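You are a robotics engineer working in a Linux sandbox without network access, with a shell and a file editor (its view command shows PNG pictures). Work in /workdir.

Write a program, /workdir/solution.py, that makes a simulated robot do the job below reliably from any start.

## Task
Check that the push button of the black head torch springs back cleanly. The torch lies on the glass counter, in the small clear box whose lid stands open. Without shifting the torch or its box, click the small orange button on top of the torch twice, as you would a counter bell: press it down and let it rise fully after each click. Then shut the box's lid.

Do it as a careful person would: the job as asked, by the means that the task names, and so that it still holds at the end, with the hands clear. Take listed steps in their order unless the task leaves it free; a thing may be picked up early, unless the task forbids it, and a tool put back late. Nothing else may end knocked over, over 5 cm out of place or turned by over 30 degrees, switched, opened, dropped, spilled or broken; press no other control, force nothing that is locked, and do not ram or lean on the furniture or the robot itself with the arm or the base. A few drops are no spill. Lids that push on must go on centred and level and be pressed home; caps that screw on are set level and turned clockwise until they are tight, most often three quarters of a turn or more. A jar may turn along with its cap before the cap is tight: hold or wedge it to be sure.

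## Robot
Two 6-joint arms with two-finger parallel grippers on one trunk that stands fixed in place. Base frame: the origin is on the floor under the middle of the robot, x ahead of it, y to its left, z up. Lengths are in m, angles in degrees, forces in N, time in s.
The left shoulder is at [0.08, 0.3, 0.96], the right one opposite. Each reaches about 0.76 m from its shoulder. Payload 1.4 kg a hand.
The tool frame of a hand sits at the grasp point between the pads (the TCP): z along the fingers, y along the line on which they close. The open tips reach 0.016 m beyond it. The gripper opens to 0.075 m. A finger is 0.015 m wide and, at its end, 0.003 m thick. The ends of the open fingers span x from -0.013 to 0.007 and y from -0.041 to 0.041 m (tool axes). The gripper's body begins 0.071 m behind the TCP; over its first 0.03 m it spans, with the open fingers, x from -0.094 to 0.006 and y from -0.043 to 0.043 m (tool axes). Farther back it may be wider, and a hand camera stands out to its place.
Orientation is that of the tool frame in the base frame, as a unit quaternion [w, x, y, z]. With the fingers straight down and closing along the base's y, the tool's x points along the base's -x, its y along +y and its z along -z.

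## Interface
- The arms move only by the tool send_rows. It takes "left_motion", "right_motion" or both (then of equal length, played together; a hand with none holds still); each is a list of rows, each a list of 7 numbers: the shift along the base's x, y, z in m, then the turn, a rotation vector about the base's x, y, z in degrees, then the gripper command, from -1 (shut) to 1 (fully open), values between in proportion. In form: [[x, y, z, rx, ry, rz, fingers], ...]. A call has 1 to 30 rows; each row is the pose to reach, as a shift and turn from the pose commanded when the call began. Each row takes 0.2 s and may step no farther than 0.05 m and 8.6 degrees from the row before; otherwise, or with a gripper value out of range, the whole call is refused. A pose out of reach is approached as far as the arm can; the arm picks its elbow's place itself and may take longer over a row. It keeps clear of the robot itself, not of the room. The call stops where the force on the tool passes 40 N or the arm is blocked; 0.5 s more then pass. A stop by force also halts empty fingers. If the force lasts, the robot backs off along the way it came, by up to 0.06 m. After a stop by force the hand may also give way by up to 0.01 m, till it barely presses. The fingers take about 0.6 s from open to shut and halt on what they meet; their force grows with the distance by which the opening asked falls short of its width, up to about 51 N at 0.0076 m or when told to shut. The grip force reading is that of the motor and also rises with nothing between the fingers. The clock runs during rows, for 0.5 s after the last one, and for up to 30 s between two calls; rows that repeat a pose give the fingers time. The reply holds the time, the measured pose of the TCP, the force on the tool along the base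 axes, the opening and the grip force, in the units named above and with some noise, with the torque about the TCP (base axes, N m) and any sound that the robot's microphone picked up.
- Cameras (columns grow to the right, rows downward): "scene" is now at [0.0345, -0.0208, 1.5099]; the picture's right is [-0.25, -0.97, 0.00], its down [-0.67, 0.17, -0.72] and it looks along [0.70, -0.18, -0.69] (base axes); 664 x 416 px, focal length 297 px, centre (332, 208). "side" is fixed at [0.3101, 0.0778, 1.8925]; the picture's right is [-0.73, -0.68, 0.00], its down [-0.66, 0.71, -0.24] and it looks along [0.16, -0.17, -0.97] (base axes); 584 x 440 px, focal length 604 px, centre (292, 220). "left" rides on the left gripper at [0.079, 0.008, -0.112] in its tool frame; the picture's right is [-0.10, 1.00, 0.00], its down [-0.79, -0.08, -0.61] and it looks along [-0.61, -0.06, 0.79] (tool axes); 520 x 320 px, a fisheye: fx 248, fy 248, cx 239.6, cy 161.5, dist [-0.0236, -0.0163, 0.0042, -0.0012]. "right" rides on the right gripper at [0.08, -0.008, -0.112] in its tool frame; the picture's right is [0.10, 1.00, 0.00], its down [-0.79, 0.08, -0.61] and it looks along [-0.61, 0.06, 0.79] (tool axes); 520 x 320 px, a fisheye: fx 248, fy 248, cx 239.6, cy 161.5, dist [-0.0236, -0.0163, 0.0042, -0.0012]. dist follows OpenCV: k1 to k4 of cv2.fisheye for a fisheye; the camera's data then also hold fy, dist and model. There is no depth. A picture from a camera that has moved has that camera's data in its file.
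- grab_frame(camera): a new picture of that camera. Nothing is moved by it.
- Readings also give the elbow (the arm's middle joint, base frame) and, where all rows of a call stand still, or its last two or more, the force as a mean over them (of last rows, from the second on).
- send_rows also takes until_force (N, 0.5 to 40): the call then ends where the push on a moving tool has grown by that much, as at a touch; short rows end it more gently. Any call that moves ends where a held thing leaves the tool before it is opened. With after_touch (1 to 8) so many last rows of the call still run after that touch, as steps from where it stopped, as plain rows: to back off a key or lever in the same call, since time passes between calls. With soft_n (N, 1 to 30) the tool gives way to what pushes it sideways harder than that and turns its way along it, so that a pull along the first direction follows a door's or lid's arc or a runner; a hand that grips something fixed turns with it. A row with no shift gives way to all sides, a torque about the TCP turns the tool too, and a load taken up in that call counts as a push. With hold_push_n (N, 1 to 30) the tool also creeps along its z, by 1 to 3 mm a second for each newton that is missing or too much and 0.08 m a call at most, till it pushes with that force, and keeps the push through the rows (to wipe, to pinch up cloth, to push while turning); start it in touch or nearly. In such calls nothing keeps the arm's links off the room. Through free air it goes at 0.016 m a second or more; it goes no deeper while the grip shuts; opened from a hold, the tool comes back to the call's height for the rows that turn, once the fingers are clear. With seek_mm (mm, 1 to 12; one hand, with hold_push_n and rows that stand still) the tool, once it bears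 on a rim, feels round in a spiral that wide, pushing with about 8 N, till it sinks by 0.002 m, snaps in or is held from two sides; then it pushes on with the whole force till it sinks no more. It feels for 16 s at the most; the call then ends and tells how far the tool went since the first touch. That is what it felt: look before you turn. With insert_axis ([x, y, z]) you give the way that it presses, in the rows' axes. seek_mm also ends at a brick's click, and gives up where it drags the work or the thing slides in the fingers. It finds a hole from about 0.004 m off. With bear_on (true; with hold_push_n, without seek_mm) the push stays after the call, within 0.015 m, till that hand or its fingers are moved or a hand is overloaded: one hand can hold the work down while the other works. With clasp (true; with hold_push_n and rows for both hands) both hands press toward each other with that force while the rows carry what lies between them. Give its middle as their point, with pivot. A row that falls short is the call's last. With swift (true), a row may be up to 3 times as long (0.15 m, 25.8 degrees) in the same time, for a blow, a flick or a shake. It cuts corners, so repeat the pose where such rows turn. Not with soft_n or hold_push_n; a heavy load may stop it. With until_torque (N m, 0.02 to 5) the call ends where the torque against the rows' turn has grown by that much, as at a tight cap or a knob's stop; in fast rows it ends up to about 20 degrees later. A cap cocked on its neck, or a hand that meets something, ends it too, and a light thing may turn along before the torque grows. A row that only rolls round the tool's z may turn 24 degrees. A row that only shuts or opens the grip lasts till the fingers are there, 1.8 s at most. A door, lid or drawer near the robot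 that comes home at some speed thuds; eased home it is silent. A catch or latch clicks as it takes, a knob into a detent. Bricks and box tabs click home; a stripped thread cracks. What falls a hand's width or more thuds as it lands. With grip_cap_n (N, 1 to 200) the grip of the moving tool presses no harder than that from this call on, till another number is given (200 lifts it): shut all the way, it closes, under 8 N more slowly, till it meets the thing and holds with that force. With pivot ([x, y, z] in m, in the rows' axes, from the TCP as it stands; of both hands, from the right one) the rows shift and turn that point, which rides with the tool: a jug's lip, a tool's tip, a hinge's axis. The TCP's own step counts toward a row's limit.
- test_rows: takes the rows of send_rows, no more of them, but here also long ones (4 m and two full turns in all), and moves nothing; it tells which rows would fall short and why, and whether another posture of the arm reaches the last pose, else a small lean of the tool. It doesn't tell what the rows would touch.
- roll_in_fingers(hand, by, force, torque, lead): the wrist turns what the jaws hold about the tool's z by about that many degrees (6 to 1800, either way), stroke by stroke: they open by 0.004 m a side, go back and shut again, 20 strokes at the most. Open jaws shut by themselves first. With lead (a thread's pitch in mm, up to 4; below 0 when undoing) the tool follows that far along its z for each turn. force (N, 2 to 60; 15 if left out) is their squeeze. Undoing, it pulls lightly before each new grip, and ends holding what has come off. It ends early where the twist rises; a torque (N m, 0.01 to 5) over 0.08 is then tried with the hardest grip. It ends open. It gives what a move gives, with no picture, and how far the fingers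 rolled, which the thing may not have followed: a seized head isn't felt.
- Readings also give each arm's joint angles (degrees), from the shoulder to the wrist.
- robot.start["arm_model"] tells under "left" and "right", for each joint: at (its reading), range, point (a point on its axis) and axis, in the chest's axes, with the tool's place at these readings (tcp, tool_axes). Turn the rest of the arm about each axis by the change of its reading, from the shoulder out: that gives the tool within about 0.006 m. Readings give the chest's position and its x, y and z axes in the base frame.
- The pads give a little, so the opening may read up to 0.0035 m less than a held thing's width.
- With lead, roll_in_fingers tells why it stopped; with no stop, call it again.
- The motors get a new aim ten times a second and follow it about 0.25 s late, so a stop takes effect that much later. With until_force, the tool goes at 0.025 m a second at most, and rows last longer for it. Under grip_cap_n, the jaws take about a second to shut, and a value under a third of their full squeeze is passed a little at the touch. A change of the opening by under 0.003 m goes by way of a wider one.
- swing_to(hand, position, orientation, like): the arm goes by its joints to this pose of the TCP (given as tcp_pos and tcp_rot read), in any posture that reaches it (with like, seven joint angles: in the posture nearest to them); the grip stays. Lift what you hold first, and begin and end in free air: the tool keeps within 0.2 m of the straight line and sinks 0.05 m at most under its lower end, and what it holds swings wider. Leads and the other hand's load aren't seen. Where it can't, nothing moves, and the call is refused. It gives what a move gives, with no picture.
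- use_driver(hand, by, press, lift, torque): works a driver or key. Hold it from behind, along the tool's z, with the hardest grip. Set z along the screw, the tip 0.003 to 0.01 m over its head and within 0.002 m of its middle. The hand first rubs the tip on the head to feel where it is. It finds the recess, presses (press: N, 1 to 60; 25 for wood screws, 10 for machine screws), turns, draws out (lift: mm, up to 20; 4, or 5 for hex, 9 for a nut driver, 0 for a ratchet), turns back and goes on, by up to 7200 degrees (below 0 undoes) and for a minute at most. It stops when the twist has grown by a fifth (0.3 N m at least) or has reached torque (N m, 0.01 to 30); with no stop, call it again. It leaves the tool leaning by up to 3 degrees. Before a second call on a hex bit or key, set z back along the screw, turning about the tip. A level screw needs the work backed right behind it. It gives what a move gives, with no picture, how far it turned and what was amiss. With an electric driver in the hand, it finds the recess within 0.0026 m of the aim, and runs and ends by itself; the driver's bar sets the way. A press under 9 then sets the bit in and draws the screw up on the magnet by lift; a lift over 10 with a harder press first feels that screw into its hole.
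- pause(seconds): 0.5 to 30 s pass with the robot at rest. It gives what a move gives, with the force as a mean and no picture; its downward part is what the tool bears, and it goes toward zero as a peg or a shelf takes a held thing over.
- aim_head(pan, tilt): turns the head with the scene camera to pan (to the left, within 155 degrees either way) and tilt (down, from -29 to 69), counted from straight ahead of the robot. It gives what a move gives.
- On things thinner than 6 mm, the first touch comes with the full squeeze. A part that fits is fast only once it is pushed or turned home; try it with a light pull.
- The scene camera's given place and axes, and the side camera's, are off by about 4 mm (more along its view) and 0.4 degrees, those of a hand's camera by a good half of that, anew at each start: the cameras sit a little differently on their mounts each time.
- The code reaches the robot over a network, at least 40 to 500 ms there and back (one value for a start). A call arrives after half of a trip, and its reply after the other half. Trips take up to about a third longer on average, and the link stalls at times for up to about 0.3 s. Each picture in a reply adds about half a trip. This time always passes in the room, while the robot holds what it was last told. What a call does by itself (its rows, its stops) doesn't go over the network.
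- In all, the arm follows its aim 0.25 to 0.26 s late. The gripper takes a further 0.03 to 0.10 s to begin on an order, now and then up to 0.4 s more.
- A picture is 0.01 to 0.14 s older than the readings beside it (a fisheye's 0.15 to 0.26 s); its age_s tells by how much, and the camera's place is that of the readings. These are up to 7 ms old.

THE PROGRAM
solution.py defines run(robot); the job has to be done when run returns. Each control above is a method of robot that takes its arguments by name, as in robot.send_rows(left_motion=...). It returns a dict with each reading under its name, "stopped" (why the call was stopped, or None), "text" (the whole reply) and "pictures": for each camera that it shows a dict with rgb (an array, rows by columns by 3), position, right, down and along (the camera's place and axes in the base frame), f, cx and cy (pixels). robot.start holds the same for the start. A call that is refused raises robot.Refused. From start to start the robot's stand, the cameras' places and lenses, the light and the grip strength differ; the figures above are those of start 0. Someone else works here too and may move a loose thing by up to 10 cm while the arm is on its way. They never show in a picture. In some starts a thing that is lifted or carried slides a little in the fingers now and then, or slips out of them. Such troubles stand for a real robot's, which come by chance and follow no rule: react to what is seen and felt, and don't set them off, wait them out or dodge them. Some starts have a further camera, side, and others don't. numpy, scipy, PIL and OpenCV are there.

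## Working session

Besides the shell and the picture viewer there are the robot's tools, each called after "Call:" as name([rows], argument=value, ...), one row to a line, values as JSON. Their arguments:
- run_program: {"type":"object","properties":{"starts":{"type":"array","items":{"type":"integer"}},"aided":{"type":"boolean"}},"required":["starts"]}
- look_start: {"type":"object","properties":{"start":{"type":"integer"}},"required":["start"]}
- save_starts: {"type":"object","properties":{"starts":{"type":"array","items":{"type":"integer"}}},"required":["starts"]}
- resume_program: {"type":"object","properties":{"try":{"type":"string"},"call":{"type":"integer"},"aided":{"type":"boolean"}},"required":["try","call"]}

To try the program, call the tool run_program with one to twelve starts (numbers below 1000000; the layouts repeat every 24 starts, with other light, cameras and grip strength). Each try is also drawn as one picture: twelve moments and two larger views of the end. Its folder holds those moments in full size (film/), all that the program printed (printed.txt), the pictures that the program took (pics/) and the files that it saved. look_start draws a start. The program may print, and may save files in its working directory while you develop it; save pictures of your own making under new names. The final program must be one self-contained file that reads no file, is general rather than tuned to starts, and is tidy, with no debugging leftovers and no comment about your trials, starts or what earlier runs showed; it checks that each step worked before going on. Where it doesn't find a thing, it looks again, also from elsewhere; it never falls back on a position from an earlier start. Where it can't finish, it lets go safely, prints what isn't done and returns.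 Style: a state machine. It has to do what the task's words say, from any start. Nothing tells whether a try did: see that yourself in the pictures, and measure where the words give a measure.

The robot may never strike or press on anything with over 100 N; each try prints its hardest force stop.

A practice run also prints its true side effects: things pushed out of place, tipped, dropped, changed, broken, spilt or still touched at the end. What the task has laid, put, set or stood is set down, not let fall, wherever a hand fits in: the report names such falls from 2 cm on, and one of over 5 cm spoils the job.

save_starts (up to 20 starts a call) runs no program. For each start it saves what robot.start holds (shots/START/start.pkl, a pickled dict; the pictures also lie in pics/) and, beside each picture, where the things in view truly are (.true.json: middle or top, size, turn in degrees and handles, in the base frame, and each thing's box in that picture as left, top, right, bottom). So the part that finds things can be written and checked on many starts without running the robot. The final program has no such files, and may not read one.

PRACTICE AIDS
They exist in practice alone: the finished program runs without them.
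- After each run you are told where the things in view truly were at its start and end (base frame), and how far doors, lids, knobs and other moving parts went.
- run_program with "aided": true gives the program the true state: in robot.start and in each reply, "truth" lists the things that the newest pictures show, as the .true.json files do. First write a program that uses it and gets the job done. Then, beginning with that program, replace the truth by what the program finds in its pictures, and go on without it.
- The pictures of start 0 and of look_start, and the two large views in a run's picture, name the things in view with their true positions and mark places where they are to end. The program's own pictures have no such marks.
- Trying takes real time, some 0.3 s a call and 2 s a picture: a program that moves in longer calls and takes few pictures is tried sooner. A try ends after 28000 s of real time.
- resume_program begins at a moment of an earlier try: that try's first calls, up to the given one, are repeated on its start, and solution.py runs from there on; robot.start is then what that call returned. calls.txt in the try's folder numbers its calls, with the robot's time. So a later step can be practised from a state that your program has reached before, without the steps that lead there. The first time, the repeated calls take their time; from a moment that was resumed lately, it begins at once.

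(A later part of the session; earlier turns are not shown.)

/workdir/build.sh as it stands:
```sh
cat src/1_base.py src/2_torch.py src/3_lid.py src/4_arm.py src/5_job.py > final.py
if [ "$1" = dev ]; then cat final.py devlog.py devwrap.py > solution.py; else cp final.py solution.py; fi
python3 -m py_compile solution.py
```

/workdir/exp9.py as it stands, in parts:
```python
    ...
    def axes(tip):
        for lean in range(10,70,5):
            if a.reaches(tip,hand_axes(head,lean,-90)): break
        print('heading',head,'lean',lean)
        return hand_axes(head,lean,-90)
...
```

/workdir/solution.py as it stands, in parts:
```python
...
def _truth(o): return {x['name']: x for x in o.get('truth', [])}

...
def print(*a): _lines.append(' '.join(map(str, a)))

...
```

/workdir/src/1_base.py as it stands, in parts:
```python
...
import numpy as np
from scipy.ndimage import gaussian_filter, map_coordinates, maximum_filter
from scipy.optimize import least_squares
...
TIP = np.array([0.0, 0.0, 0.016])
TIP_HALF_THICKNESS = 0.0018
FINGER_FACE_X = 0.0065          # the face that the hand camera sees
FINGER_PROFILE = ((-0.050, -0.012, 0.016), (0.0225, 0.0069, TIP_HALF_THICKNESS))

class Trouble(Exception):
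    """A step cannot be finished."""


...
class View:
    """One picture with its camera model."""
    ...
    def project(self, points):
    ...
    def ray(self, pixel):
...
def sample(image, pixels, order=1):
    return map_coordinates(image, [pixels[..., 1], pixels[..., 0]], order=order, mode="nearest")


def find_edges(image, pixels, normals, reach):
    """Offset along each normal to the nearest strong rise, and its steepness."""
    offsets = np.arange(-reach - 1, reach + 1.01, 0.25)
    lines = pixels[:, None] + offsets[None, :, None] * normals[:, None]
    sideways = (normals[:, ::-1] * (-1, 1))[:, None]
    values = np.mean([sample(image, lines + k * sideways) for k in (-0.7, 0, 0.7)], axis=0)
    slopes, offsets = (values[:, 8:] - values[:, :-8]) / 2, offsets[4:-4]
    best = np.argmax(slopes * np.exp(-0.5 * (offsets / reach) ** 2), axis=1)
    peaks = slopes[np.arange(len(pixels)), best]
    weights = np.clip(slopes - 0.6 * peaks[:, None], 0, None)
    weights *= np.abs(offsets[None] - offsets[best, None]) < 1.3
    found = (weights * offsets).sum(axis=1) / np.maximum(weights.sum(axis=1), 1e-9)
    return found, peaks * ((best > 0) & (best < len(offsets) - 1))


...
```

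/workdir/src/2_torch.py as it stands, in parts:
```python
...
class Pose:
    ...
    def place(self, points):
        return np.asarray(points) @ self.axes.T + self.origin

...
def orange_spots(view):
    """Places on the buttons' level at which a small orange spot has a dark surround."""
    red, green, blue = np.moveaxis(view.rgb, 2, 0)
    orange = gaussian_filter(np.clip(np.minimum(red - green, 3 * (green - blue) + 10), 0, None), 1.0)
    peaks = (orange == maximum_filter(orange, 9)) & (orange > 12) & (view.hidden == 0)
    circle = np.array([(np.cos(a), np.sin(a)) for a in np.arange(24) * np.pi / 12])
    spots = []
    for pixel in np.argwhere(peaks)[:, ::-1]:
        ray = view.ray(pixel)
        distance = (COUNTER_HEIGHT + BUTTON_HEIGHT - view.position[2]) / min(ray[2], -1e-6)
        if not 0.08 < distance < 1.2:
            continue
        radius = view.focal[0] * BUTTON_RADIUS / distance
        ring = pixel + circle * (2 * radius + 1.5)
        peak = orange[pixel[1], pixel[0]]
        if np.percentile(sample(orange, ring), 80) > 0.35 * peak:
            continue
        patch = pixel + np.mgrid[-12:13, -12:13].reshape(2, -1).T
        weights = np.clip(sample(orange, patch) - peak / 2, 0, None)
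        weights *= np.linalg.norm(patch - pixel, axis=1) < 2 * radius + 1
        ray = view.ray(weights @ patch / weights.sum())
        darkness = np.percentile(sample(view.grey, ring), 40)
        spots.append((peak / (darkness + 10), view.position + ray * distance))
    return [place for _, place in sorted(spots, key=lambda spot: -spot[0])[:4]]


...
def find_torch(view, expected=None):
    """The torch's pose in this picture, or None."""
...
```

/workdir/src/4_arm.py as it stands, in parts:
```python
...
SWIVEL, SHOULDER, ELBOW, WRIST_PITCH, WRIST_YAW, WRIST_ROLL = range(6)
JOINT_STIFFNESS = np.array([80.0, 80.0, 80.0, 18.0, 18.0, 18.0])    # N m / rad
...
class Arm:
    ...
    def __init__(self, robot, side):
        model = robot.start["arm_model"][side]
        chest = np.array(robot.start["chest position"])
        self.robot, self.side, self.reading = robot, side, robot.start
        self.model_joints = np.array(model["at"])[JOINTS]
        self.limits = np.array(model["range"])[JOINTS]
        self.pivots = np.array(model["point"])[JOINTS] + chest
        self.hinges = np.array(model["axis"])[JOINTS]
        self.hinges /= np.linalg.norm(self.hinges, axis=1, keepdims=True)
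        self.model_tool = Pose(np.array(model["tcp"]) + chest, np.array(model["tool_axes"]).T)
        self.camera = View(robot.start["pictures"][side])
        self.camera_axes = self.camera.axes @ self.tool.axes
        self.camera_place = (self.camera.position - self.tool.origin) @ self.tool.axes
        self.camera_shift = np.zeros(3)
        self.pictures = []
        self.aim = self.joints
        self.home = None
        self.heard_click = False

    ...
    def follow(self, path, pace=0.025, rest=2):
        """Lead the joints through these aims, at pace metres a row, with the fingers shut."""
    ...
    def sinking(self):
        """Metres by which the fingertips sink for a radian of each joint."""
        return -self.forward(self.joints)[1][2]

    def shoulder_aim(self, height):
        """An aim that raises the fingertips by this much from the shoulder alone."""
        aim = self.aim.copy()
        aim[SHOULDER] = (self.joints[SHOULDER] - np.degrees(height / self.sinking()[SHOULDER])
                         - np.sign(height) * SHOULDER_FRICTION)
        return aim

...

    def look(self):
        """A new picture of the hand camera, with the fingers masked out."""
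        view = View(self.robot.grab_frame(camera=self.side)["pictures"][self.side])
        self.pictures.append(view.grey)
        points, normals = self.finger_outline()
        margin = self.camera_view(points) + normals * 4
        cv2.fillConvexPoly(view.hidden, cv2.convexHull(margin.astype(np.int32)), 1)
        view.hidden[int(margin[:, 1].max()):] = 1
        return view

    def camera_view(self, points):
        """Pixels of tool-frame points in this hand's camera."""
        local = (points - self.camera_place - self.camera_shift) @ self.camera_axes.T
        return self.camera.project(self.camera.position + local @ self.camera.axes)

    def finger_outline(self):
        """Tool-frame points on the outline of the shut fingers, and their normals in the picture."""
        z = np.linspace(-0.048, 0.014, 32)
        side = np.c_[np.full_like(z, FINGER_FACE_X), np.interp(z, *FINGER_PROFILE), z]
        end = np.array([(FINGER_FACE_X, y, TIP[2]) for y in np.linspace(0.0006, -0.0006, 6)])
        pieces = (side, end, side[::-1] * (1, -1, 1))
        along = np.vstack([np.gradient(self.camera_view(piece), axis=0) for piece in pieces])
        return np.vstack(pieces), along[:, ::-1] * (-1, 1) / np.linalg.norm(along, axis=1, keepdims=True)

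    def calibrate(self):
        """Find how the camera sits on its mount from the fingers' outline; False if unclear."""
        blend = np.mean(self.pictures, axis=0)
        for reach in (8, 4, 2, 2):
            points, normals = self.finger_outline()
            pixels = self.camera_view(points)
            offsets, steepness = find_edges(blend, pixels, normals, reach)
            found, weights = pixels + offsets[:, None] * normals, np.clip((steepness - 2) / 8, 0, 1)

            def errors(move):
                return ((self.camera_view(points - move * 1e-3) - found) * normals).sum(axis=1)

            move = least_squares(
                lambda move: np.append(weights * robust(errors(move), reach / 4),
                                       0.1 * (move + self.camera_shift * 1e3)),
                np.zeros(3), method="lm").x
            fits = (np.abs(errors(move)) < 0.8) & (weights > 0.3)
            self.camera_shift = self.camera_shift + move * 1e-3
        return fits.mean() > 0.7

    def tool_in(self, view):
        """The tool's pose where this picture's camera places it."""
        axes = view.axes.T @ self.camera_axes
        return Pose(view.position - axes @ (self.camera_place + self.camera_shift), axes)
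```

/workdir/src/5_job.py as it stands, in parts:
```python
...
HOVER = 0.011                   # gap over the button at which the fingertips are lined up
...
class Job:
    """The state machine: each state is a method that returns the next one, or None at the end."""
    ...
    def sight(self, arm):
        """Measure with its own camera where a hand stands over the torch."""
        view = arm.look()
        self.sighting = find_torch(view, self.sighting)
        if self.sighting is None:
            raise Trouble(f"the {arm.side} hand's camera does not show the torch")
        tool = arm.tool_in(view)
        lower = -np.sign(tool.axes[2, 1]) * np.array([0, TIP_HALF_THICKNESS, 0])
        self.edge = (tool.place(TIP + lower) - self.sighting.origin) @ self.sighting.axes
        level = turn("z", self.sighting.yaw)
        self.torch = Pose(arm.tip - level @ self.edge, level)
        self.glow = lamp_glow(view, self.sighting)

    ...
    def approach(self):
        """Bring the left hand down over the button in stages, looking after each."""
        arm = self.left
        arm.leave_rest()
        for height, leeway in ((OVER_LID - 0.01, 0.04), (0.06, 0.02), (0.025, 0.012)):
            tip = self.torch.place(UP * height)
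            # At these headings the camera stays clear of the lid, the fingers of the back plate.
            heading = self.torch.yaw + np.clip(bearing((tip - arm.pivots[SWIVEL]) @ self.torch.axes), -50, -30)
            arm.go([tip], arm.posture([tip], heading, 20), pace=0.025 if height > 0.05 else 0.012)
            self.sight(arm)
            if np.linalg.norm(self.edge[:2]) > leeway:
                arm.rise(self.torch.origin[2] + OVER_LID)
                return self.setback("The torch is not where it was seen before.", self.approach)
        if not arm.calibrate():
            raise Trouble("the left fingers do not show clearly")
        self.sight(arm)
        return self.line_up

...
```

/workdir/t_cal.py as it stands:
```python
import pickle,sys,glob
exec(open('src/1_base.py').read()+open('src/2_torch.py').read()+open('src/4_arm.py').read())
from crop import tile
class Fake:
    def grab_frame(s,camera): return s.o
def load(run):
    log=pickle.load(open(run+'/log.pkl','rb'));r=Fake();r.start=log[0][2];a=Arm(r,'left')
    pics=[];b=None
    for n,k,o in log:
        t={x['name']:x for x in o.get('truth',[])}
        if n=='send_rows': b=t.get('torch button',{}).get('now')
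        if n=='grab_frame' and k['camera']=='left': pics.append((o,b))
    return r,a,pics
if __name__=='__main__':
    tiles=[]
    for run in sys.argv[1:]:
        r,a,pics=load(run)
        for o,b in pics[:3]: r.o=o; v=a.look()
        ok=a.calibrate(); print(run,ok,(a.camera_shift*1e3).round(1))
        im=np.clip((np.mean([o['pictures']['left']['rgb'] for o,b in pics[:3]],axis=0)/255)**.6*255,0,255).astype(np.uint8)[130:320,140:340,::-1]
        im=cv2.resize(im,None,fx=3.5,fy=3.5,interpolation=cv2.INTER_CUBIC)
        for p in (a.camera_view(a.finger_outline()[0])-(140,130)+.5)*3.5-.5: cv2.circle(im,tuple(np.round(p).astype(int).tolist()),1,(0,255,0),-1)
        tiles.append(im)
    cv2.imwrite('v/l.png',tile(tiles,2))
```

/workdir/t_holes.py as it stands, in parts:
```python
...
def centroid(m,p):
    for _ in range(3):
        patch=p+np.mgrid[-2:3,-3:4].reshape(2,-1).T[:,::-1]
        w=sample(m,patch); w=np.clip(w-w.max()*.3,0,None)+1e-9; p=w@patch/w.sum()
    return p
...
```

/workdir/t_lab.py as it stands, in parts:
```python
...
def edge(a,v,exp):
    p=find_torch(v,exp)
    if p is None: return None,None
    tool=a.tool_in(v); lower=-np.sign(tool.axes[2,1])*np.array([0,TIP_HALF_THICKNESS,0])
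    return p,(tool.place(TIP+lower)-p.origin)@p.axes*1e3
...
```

```bash
cd /workdir; python3 - <<'E'
s=open('src/4_arm.py').read()
a=s.index('    def look(self):'); b=s.index('    def tool_in(self, view):')
s=s[:a]+'''    def look(self):
        """A new picture of the hand camera, with the fingers masked out."""
        view = View(self.robot.grab_frame(camera=self.side)["pictures"][self.side])
        self.pictures.append(view.grey)
        fingers = self.camera_view(FINGER_OUTLINE, self.camera_shift)
        cv2.fillConvexPoly(view.hidden, cv2.convexHull(fingers.round().astype(np.int32)), 1)
        view.hidden[int(fingers[:, 1].max()):] = 1
        return view

    def camera_view(self, points, shift):
        """Pixels of tool-frame points in this hand's camera, shifted on its mount."""
        local = (points - self.camera_place - shift) @ self.camera_axes.T
        return self.camera.project(self.camera.position + local @ self.camera.axes)

    def calibrate(self):
        """Find how the camera sits on its mount from the gripper's screw holes; False if unclear."""
        y, x = np.mgrid[-4:5, -6:7]
        blend = gaussian_filter(np.mean(self.pictures, axis=0), (0.5, 1.0))
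        surround = minimum_filter(blend, footprint=np.abs(np.hypot(x / 5.5, y / 3.5) - 1) < 0.15)
        dents = np.clip(surround - blend, 0, None)
        shifts = np.mgrid[-10:10:0.5, -8:8:0.4, -10:10:0.4].reshape(3, -1, 1).transpose(1, 2, 0) * 1e-3
        trials = self.camera_view(SCREW_HOLES, shifts)
        nearest = trials[np.sqrt(sample(dents, trials, order=0)).sum(axis=1).argmax()]
        holes = np.array([centroid(dents, pixel, 3) for pixel in nearest])
        fit = least_squares(lambda shift: (self.camera_view(SCREW_HOLES, shift * 1e-3) - holes).ravel(),
                            np.zeros(3), method="lm")
        clear = sample(dents, holes).min() > 1 and np.abs(fit.fun).max() < 2
        if clear:
            self.camera_shift = fit.x * 1e-3
        return clear

'''+s[b:]
s=s.replace("self.pictures = []","self.pictures = [self.camera.grey]")
open('src/4_arm.py','w').write(s)
s=open('src/1_base.py').read()
a=s.index('FINGER_FACE_X'); b=s.index('\n\nclass Trouble')
s=s[:a]+'''FINGER_OUTLINE = np.array([(0.0065, side * y, z) for side in (-1, 1)    # with a margin
                           for y, z in ((0.0035, 0.0185), (0.0085, -0.012), (0.024, -0.05))])
SCREW_HOLES = np.array([(0.0062, 0.0006 + y, -0.082) for y in (-0.0191, 0, 0.0191)])
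'''+s[b:]
s=s.replace("gaussian_filter, map_coordinates, maximum_filter","gaussian_filter, map_coordinates, maximum_filter, minimum_filter")
s=s.replace('''def find_edges(''','''def centroid(image, pixel, radius):
    """The middle of the bright spot at this pixel."""
    offsets = np.mgrid[-12:13, -12:13].reshape(2, -1).T
    offsets = offsets[np.linalg.norm(offsets, axis=1) <= radius]
    for _ in range(3):
        values = sample(image, pixel + offsets)
        weights = np.clip(values - 0.4 * values.max(), 1e-9, None)
        pixel = pixel + weights @ offsets / weights.sum()
    return pixel


def find_edges(''')
open('src/1_base.py','w').write(s)
s=open('src/2_torch.py').read()
a=s.index('        patch = pixel + np.mgrid'); b=s.index('        darkness =')
s=s[:a]+"        ray = view.ray(centroid(orange, pixel, 2 * radius + 1))\n"+s[b:]
open('src/2_torch.py','w').write(s)
s=open('src/5_job.py').read()
s=s.replace('''        if not arm.calibrate():
            raise Trouble("the left fingers do not show clearly")
        self.sight(arm)
''','')
s=s.replace('''        view = arm.look()
        self.sighting = find_torch''','''        view = arm.look()
        if self.sighting is None or not arm.calibrated:
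            arm.calibrate()
        self.sighting = find_torch''')
s=s.replace("if self.sighting is None or not arm.calibrated:","if not arm.calibrated:")
open('src/5_job.py','w').write(s)
s=open('src/4_arm.py').read()
s=s.replace('''        clear = sample(dents, holes).min() > 1 and np.abs(fit.fun).max() < 2
        if clear:
            self.camera_shift = fit.x * 1e-3
        return clear
''','''        if sample(dents, holes).min() > 1 and np.abs(fit.fun).max() < 2:
            self.camera_shift, self.calibrated = fit.x * 1e-3, True
''').replace("; False if unclear.",".").replace("        self.pictures = [self","        self.calibrated = False\n        self.pictures = [self")
open('src/4_arm.py','w').write(s)
E
cat > t_lab2.py <<'E'
from t_cal import *
np.set_printoptions(precision=1,suppress=True,linewidth=200)
import time
for run in sorted(glob.glob('runs/016*')+glob.glob('runs/017*')):
    r,a,pics=load(run); r.o=pics[0][0]; a.look(); t=time.time(); a.calibrate(); t=time.time()-t
    E=[];p=None;ms=[]
    for o,b in pics[:14]:
        r.o=o;v=a.look(); p=find_torch(v,p); ms.append(p.match if p else 0)
        if b is not None and b>.0013 and p:
            tool=a.tool_in(v); lower=-np.sign(tool.axes[2,1])*np.array([0,TIP_HALF_THICKNESS,0])
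            E.append(((tool.place(TIP+lower)-p.origin)@p.axes*1e3)[2])
    print(run[5:],a.calibrated,a.camera_shift*1e3,'%.2fs'%t,np.array(E),'m %.2f %.2f'%(min(ms),np.mean(ms)))
cv2.imwrite('v/l.png',np.clip(v.rgb[...,::-1]*1.5+v.hidden[...,None]*np.array([0,40,0]),0,255).astype(np.uint8))
E
python3 t_lab2.py
cat > exp11.py <<'E'

def _press(self):
    arm=self.left
    if not hasattr(self,'n'): self.n=0
    down,F=[(25,4.5),(6,4)][self.n]; self.n+=1
    hover=arm.joints
    touch=hover.copy(); touch[SHOULDER]=arm.shoulder_aim(-self.edge[2]-.001)[SHOULDER]
    pressed=touch+np.degrees(arm.sinking()*F/JOINT_STIFFNESS)
    lifted=hover.copy(); lifted[SHOULDER]=arm.shoulder_aim(max(HOVER+.006-self.edge[2],.001))[SHOULDER]
    g0=self.glow; e0=self.edge.copy(); t0=self.torch.origin
    arm.follow([touch,pressed],pace=down*1e-3,rest=1); h=str(arm.reading.get('heard')); b=_truth(arm.reading).get('torch button',{}).get('now')
    self.sight(arm); g1=self.glow; e1=self.edge.copy(); t1=self.torch.origin
    arm.follow([lifted],pace=.045); h+='/'+str(arm.reading.get('heard'))
    self.sight(arm)
    print('Tap',down,F,h,b,'glow %.1f %.1f'%(g1,self.glow),'edge',(e0*1e3).round(1),(e1*1e3).round(1),(self.edge*1e3).round(1))
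    return self.line_up if self.n<2 and 'click' not in h else None
_press.__name__='press'
Job.press=_press
E
sh build.sh dev; cat exp11.py >> solution.py
```

```text
016_start12 True [ 1.3 -0.6 -1.7] 0.13s [-2.3 -2.3 -2.4] m 0.91 0.98
016_start16 True [-0.  -0.6 -2. ] 0.11s [-2.4 -2.6 -2.3] m 0.92 0.98
016_start17 True [-1.   1.8 -0.9] 0.11s [-2.3 -2.3 -2.4 -2.4] m 0.96 0.99
016_start2 True [-0.5 -0.7 -2.5] 0.11s [-3.  -2.9 -3. ] m 0.94 0.98
017_start0 True [ 0.2  2.6 -2.2] 0.11s [] m 0.72 0.86
017_start1 True [-1.3  1.3  3.3] 0.10s [-1.9 -1. ] m 0.71 0.89
017_start10 True [ 1.1  1.5 -1.2] 0.06s [-1.4 -1.4] m 0.71 0.90
017_start13 True [ 0.6 -0.6  2.1] 0.09s [-3.2] m 0.96 0.99
017_start16 True [-0.1 -0.6 -2. ] 0.08s [-2.5] m 0.90 0.97
017_start3 True [-2.8  1.6  4.1] 0.08s [-2.5] m 0.76 0.91
017_start4 True [-1.4 -4.1 -0.4] 0.08s [] m 0.74 0.82
017_start5 True [ 2.3  1.7 -4.8] 0.10s [-2.5 -2.3] m 0.94 0.98
017_start6 True [-2.9 -0.5  1.5] 0.09s [] m 0.74 0.82
017_start7 True [1.7 2.  0.4] 0.11s [-2.7 -2.5 -2.7] m 0.98 0.99
017_start8 True [-3.2  0.5  1. ] 0.11s [-2.8 -0.2] m 0.73 0.88
017_start9 True [ 0.6 -0.1 -0.4] 0.08s [-3.1 -2.4 -3.3] m 0.95 0.99
```

View /workdir/v/l.png

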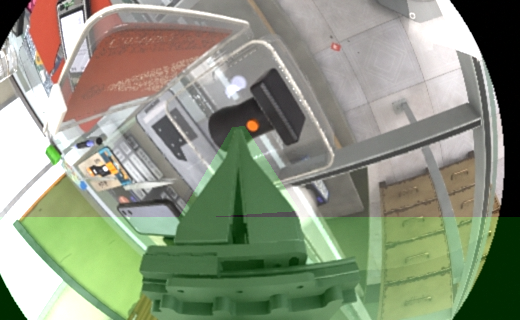

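Call:
run_program(starts=[7,12,13,16,17,21], aided=true)

```text
start 7: the program ran to its end; ended at 23 s after 16 calls; force stops 0; side effects: head torch button was pressed out of turn; picture: runs/018_start7/film.png
truly, at the start (base frame, m): torch box lid middle [0.545, -0.049, 0.993], turned to 105.0 degrees (shut 0.0, open 105.0); head torch middle [0.544, 0.02, 0.923], turned -90.0 degrees; clear torch box middle [0.545, 0.02, 0.923], turned -90.0 degrees; silver middle frame middle [0.646, 0.212, 0.903], turned -2.0 degrees; phone battery middle [0.692, -0.171, 0.907], turned -36.0 degrees; white foam sheet middle [0.685, -0.195, 0.766], turned -90.0 degrees; grey back cover middle [0.651, 0.037, 0.901], turned -179.0 degrees; red work mat top [0.713, -0.273, 0.903], turned -90.0 degrees; opened phone middle [0.699, -0.161, 0.908], turned -36.0 degrees; plum 6.5 inch screen guard middle [0.7, -0.364, 0.9], turned -77.0 degrees; white foam sheet middle [0.712, 0.26, 0.766], turned -90.0 degrees
truly, at the end (base frame, m): torch button middle [0.538, 0.02, 0.939], slid to -0.0 (shut 0.0, open 0.002); torch box lid middle [0.545, -0.049, 0.993], turned to 105.0 degrees (shut 0.0, open 105.0); head torch middle [0.544, 0.02, 0.923], turned -90.0 degrees; clear torch box middle [0.545, 0.02, 0.923], turned -90.0 degrees; silver middle frame middle [0.646, 0.212, 0.903], turned -2.0 degrees; phone battery middle [0.692, -0.171, 0.907], turned -36.0 degrees; white foam sheet middle [0.685, -0.195, 0.766], turned -90.0 degrees; red work mat top [0.713, -0.273, 0.903], turned -90.0 degrees; opened phone middle [0.699, -0.161, 0.908], turned -36.0 degrees; plum 6.5 inch screen guard middle [0.7, -0.364, 0.9], turned -77.0 degrees; grey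 back cover middle [0.651, 0.037, 0.901], turned -179.0 degrees
truly, parts that move: torch box lid turns from 0 (shut) to 105 (open) degrees: 105 at the start, 105 to 105 on the way, 105 at the end; tweezers leg turns from 0 (shut) to 3 (open) degrees: 3 at the start, 3 to 3 on the way, 3 at the end; swivel cap turns from 0 (shut) to 360 (open) degrees: 0 at the start, 0 to 0 on the way, 0 at the end; torch button slides from 0 (shut) to 2 (open) mm: -0 at the start, -0 to 1.5 on the way, -0 at the end
Tap 25 4.5 click/None 0.0015 glow 1.3 3.0 edge [-0.5  1.1  9.2] [-0.3  1.2 -2.8] [-1.3  1.7  8.4]
Not done: the button was clicked 0 times, not 2.
Not done: the lid is not shut.

start 12: the program ran to its end; ended at 22 s after 16 calls; force stops 0; side effects: head torch button was pressed out of turn; picture: runs/018_start12/film.png
truly, at the start (base frame, m): torch box lid middle [0.495, 0.001, 0.993], turned to 105.0 degrees (shut 0.0, open 105.0); head torch middle [0.494, 0.07, 0.923], turned -90.0 degrees; silver middle frame middle [0.596, 0.262, 0.903], turned -2.0 degrees; clear torch box middle [0.495, 0.07, 0.923], turned -90.0 degrees; grey back cover middle [0.601, 0.087, 0.901], turned -179.0 degrees; gold-edged phone case middle [0.715, 0.376, 0.905], turned -25.0 degrees; old screen middle [0.661, -0.415, 0.901], turned -91.0 degrees; white foam sheet middle [0.662, 0.31, 0.766], turned -90.0 degrees; black phone middle [0.729, 0.246, 0.904], turned -99.0 degrees
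truly, at the end (base frame, m): torch button middle [0.488, 0.07, 0.939], slid to -0.0 (shut 0.0, open 0.002); torch box lid middle [0.495, 0.001, 0.993], turned to 105.0 degrees (shut 0.0, open 105.0); head torch middle [0.494, 0.07, 0.923], turned -90.0 degrees; clear torch box middle [0.495, 0.07, 0.923], turned -90.0 degrees; silver middle frame middle [0.596, 0.262, 0.903], turned -2.0 degrees; grey back cover middle [0.601, 0.087, 0.901], turned -179.0 degrees; gold-edged phone case middle [0.715, 0.376, 0.905], turned -25.0 degrees; white foam sheet middle [0.662, 0.31, 0.766], turned -90.0 degrees; black phone middle [0.729, 0.246, 0.904], turned -99.0 degrees; old screen middle [0.661, -0.415, 0.901], turned -91.0 degrees
truly, parts that move: torch box lid turns from 0 (shut) to 105 (open) degrees: 105 at the start, 105 to 105 on the way, 105 at the end; tweezers leg turns from 0 (shut) to 3 (open) degrees: 3 at the start, 3 to 3 on the way, 3 at the end; torch button slides from 0 (shut) to 2 (open) mm: -0 at the start, -0 to 1.5 on the way, -0 at the end; swivel cap turns from 0 (shut) to 360 (open) degrees: 0 at the start, 0 to 0 on the way, 0 at the end
Tap 25 4.5 click/None 0.0015 glow 2.9 1.2 edge [ 0.3  0.8 10.4] [-0.2  1.3 -2.5] [-0.5  1.1 12.3]
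Not done: the button was clicked 0 times, not 2.
Not done: the lid is not shut.

start 13: the program ran to its end; ended at 29 s after 24 calls; force stops 0; side effects: head torch button was pressed out of turn; picture: runs/018_start13/film.png
truly, at the start (base frame, m): torch box lid middle [0.495, -0.049, 0.993], turned to 105.0 degrees (shut 0.0, open 105.0); silver middle frame middle [0.596, 0.212, 0.903], turned -2.0 degrees; head torch middle [0.494, 0.02, 0.923], turned -90.0 degrees; clear torch box middle [0.495, 0.02, 0.923], turned -90.0 degrees; grey back cover middle [0.601, 0.037, 0.901], turned -179.0 degrees; gold-edged phone case middle [0.715, 0.326, 0.905], turned -25.0 degrees; red peel tab middle [0.707, 0.172, 0.909], turned -161.0 degrees; old screen middle [0.661, -0.465, 0.901], turned -91.0 degrees; plum 6.5 inch screen guard middle [0.65, -0.364, 0.9], turned -77.0 degrees; white foam sheet middle [0.662, 0.26, 0.766], turned -90.0 degrees
truly, at the end (base frame, m): torch button middle [0.488, 0.02, 0.939], slid to -0.0 (shut 0.0, open 0.002); torch box lid middle [0.495, -0.049, 0.993], turned to 105.0 degrees (shut 0.0, open 105.0); silver middle frame middle [0.596, 0.212, 0.903], turned -2.0 degrees; head torch middle [0.494, 0.02, 0.923], turned -90.0 degrees; clear torch box middle [0.495, 0.02, 0.923], turned -90.0 degrees; grey back cover middle [0.601, 0.037, 0.901], turned -179.0 degrees; gold-edged phone case middle [0.715, 0.326, 0.905], turned -25.0 degrees; red peel tab middle [0.707, 0.172, 0.909], turned -161.0 degrees; white foam sheet middle [0.662, 0.26, 0.766], turned -90.0 degrees; old screen middle [0.661, -0.465, 0.901], turned -91.0 degrees; plum 6.5 inch screen guard middle [0.65, -0.364, 0.9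], turned -77.0 degrees
truly, parts that move: torch box lid turns from 0 (shut) to 105 (open) degrees: 105 at the start, 105 to 105 on the way, 105 at the end; tweezers leg turns from 0 (shut) to 3 (open) degrees: 3 at the start, 3 to 3 on the way, 3 at the end; swivel cap turns from 0 (shut) to 360 (open) degrees: 0 at the start, 0 to 0 on the way, 0 at the end; torch button slides from 0 (shut) to 2 (open) mm: -0 at the start, -0 to 1.5 on the way, -0 at the end
Tap 25 4.5 click/None 0.0015 glow 2.8 1.3 edge [ 0.9  0.4 11.6] [ 0.2  1.  -2.6] [-0.4  1.  11.1]
Not done: the button was clicked 0 times, not 2.
Not done: the lid is not shut.

start 16: the program ran to its end; ended at 24 s after 19 calls; force stops 0; side effects: head torch button was pressed out of turn; picture: runs/018_start16/film.png
truly, at the start (base frame, m): torch box lid middle [0.495, -0.099, 0.993], turned to 105.0 degrees (shut 0.0, open 105.0); silver middle frame middle [0.596, 0.162, 0.903], turned -2.0 degrees; head torch middle [0.494, -0.03, 0.923], turned -90.0 degrees; clear torch box middle [0.495, -0.03, 0.923], turned -90.0 degrees; gold-edged phone case middle [0.715, 0.276, 0.905], turned -25.0 degrees; plum 6.5 inch screen guard middle [0.65, -0.414, 0.9], turned -77.0 degrees; old screen middle [0.661, -0.515, 0.901], turned -91.0 degrees
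truly, at the end (base frame, m): torch button middle [0.488, -0.03, 0.939], slid to -0.0 (shut 0.0, open 0.002); torch box lid middle [0.495, -0.099, 0.993], turned to 105.0 degrees (shut 0.0, open 105.0); silver middle frame middle [0.596, 0.162, 0.903], turned -2.0 degrees; head torch middle [0.494, -0.03, 0.923], turned -90.0 degrees; clear torch box middle [0.495, -0.03, 0.923], turned -90.0 degrees; gold-edged phone case middle [0.715, 0.276, 0.905], turned -25.0 degrees; plum 6.5 inch screen guard middle [0.65, -0.414, 0.9], turned -77.0 degrees; grey back cover middle [0.601, -0.013, 0.901], turned -179.0 degrees; old screen middle [0.661, -0.515, 0.901], turned -91.0 degrees
truly, parts that move: torch box lid turns from 0 (shut) to 105 (open) degrees: 105 at the start, 105 to 105 on the way, 105 at the end; tweezers leg turns from 0 (shut) to 3 (open) degrees: 3 at the start, 3 to 3 on the way, 3 at the end; swivel cap turns from 0 (shut) to 360 (open) degrees: 0 at the start, 0 to 0 on the way, 0 at the end; torch button slides from 0 (shut) to 2 (open) mm: -0 at the start, -0 to 1.5 on the way, -0 at the end
Tap 25 4.5 click/None 0.0015 glow 3.2 1.3 edge [-0.4 -0.3  8.2] [-0.6  0.1 -2. ] [ 0.5  0.3 15. ]
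Not done: the button was clicked 0 times, not 2.
Not done: the lid is not shut.

start 17: the program ran to its end; ended at 31 s after 21 calls; force stops 0; side effects: head torch button was pressed out of turn; picture: runs/018_start17/film.png
truly, at the start (base frame, m): torch box lid middle [0.495, -0.049, 0.993], turned to 105.0 degrees (shut 0.0, open 105.0); silver middle frame middle [0.596, 0.212, 0.903], turned -2.0 degrees; head torch middle [0.494, 0.02, 0.923], turned -90.0 degrees; clear torch box middle [0.495, 0.02, 0.923], turned -90.0 degrees; grey back cover middle [0.601, 0.037, 0.901], turned -179.0 degrees; gold-edged phone case middle [0.715, 0.326, 0.905], turned -25.0 degrees; white foam sheet middle [0.662, 0.26, 0.766], turned -90.0 degrees; old screen middle [0.661, -0.465, 0.901], turned -91.0 degrees; plum 6.5 inch screen guard middle [0.65, -0.364, 0.9], turned -77.0 degrees
truly, at the end (base frame, m): torch button middle [0.487, 0.02, 0.939], slid to -0.0 (shut 0.0, open 0.002); torch box lid middle [0.495, -0.049, 0.993], turned to 105.0 degrees (shut 0.0, open 105.0); silver middle frame middle [0.596, 0.212, 0.903], turned -2.0 degrees; head torch middle [0.494, 0.02, 0.923], turned -90.0 degrees; clear torch box middle [0.495, 0.02, 0.923], turned -90.0 degrees; grey back cover middle [0.601, 0.037, 0.901], turned -179.0 degrees; gold-edged phone case middle [0.715, 0.326, 0.905], turned -25.0 degrees; white foam sheet middle [0.662, 0.26, 0.766], turned -90.0 degrees; old screen middle [0.661, -0.465, 0.901], turned -91.0 degrees; plum 6.5 inch screen guard middle [0.65, -0.364, 0.9], turned -77.0 degrees; black phone middle [0.729, 0.196, 0.904], turned -99.0 degrees
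truly, parts that move: torch box lid turns from 0 (shut) to 105 (open) degrees: 105 at the start, 105 to 105 on the way, 105 at the end; tweezers leg turns from 0 (shut) to 3 (open) degrees: 3 at the start, 3 to 3 on the way, 3 at the end; swivel cap turns from 0 (shut) to 360 (open) degrees: 0 at the start, 0 to 0 on the way, 0 at the end; torch button slides from 0 (shut) to 2 (open) mm: -0 at the start, -0 to 1.5 on the way, -0 at the end
Tap 25 4.5 click/None 0.0015 glow 1.3 1.3 edge [-0.7  0.5 10.9] [-1.5  1.7 -2.2] [-0.7  0.9 12.7]
Not done: the button was clicked 0 times, not 2.
Not done: the lid is not shut.

start 21: the program ran to its end; ended at 28 s after 16 calls; force stops 0; side effects: head torch button was pressed out of turn; picture: runs/018_start21/film.png
truly, at the start (base frame, m): torch box lid middle [0.495, -0.049, 0.993], turned to 105.0 degrees (shut 0.0, open 105.0); silver middle frame middle [0.596, 0.212, 0.903], turned -2.0 degrees; head torch middle [0.494, 0.02, 0.923], turned -90.0 degrees; clear torch box middle [0.495, 0.02, 0.923], turned -90.0 degrees; grey back cover middle [0.601, 0.037, 0.901], turned -179.0 degrees; gold-edged phone case middle [0.715, 0.326, 0.905], turned -25.0 degrees; plum 6.5 inch screen guard middle [0.65, -0.364, 0.9], turned -77.0 degrees; old screen middle [0.661, -0.465, 0.901], turned -91.0 degrees; white glue tube middle [0.67, -0.461, 0.914], turned -78.0 degrees; white foam sheet middle [0.662, 0.26, 0.766], turned -90.0 degrees
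truly, at the end (base frame, m): torch button middle [0.488, 0.02, 0.939], slid to -0.0 (shut 0.0, open 0.002); torch box lid middle [0.495, -0.049, 0.993], turned to 105.0 degrees (shut 0.0, open 105.0); silver middle frame middle [0.596, 0.212, 0.903], turned -2.0 degrees; head torch middle [0.494, 0.02, 0.923], turned -90.0 degrees; clear torch box middle [0.495, 0.02, 0.923], turned -90.0 degrees; grey back cover middle [0.601, 0.037, 0.901], turned -179.0 degrees; gold-edged phone case middle [0.715, 0.326, 0.905], turned -25.0 degrees; plum 6.5 inch screen guard middle [0.65, -0.364, 0.9], turned -77.0 degrees; old screen middle [0.661, -0.465, 0.901], turned -91.0 degrees; white foam sheet middle [0.662, 0.26, 0.766], turned -90.0 degrees; white glue tube middle [0.67, -0.461, 0.914], turned -78.0 degrees
truly, parts that move: torch box lid turns from 0 (shut) to 105 (open) degrees: 105 at the start, 105 to 105 on the way, 105 at the end; tweezers leg turns from 0 (shut) to 3 (open) degrees: 3 at the start, 3 to 3 on the way, 3 at the end; torch button slides from 0 (shut) to 2 (open) mm: -0 at the start, -0 to 1.5 on the way, -0 at the end; swivel cap turns from 0 (shut) to 360 (open) degrees: 0 at the start, 0 to 0 on the way, 0 at the end
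Tap 25 4.5 click/None 0.0015 glow 3.2 1.3 edge [-0.7  0.1 11.4] [-1.1  1.1 -3. ] [-1.5  0.9 14.8]
Not done: the button was clicked 0 times, not 2.
Not done: the lid is not shut.
```

```bash
cd /workdir; cat > t_none.py <<'E'
import pickle,glob,numpy as np,sys
rows=[]
for run in sorted(sum([glob.glob('runs/%s*'%a) for a in sys.argv[1:]],[])):
    log=pickle.load(open(run+'/log.pkl','rb'))
    S=[(i,k,o) for i,(n,k,o) in enumerate(log) if n=='send_rows' and 'left_motion' in k]
    last=None;out=[]
    for j,(i,k,o) in enumerate(S):
        t={x['name']:x for x in o.get('truth',[])}; b=t.get('torch button',{}).get('now',0) or 0
        if b>.0012 or o.get('heard'):
            dur=len(k['left_motion'])*.2+.5
            c='C' if o.get('heard') else 'N'
            if last: out.append('%s(%.1f,%d)'%(c,o['clock']-last[1],j-last[0])); rows.append((o['clock']-last[1],j-last[0],c,last[2]))
            else: out.append(c)
            last=(j,o['clock'],c)
    print(run[5:],' '.join(out))
E
python3 t_none.py 016 017
```

```text
016_start12 C N(3.2,2) C(16.1,13) C(7.8,3) C(6.3,2) N(3.3,2) C(8.7,4) C(5.2,2)
016_start16 C C(4.4,3) C(4.6,2) C(7.1,2) C(6.5,2) C(7.0,5) C(7.0,2) C(13.9,10)
016_start17 C N(4.1,2) C(10.5,6) C(7.6,2) N(7.3,2) C(8.8,5) C(7.6,2) C(8.8,4)
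016_start2 C C(15.8,11) C(9.6,5) C(7.9,2) C(7.3,2) C(4.2,2) C(12.6,5) C(6.2,2)
017_start0 C
017_start1 C C(11.6,5) C(12.8,6) C(14.3,9) C(10.6,6) C(4.4,2) C(13.5,8) C(11.0,5)
017_start10 C C(17.3,8) C(8.1,4) C(13.2,7) C(8.9,4) C(10.2,5) C(5.6,2) C(15.7,9)
017_start13 C C(7.8,5) C(23.3,15) C(7.4,5) C(3.4,2)
017_start16 C C(17.0,12) N(3.8,2) C(4.3,2) C(3.7,2) N(4.0,2)
017_start3 C C(8.7,2)
017_start4 C C(9.6,4) C(16.2,6) C(12.7,7) N(7.5,4)
017_start5 C C(6.1,3) C(10.8,8) C(14.1,9) N(4.9,3) C(8.1,5) C(7.8,6)
017_start6 C
017_start7 C N(4.8,2) C(10.0,7) C(4.0,2) C(10.3,7) N(3.8,2) C(10.2,7) N(3.6,2)
017_start8 C C(18.4,11) C(23.5,15) C(18.1,11) C(11.1,6)
017_start9 C C(7.1,4) C(5.1,3) C(43.1,35) C(12.9,10) C(4.2,2) C(108.6,32)
```

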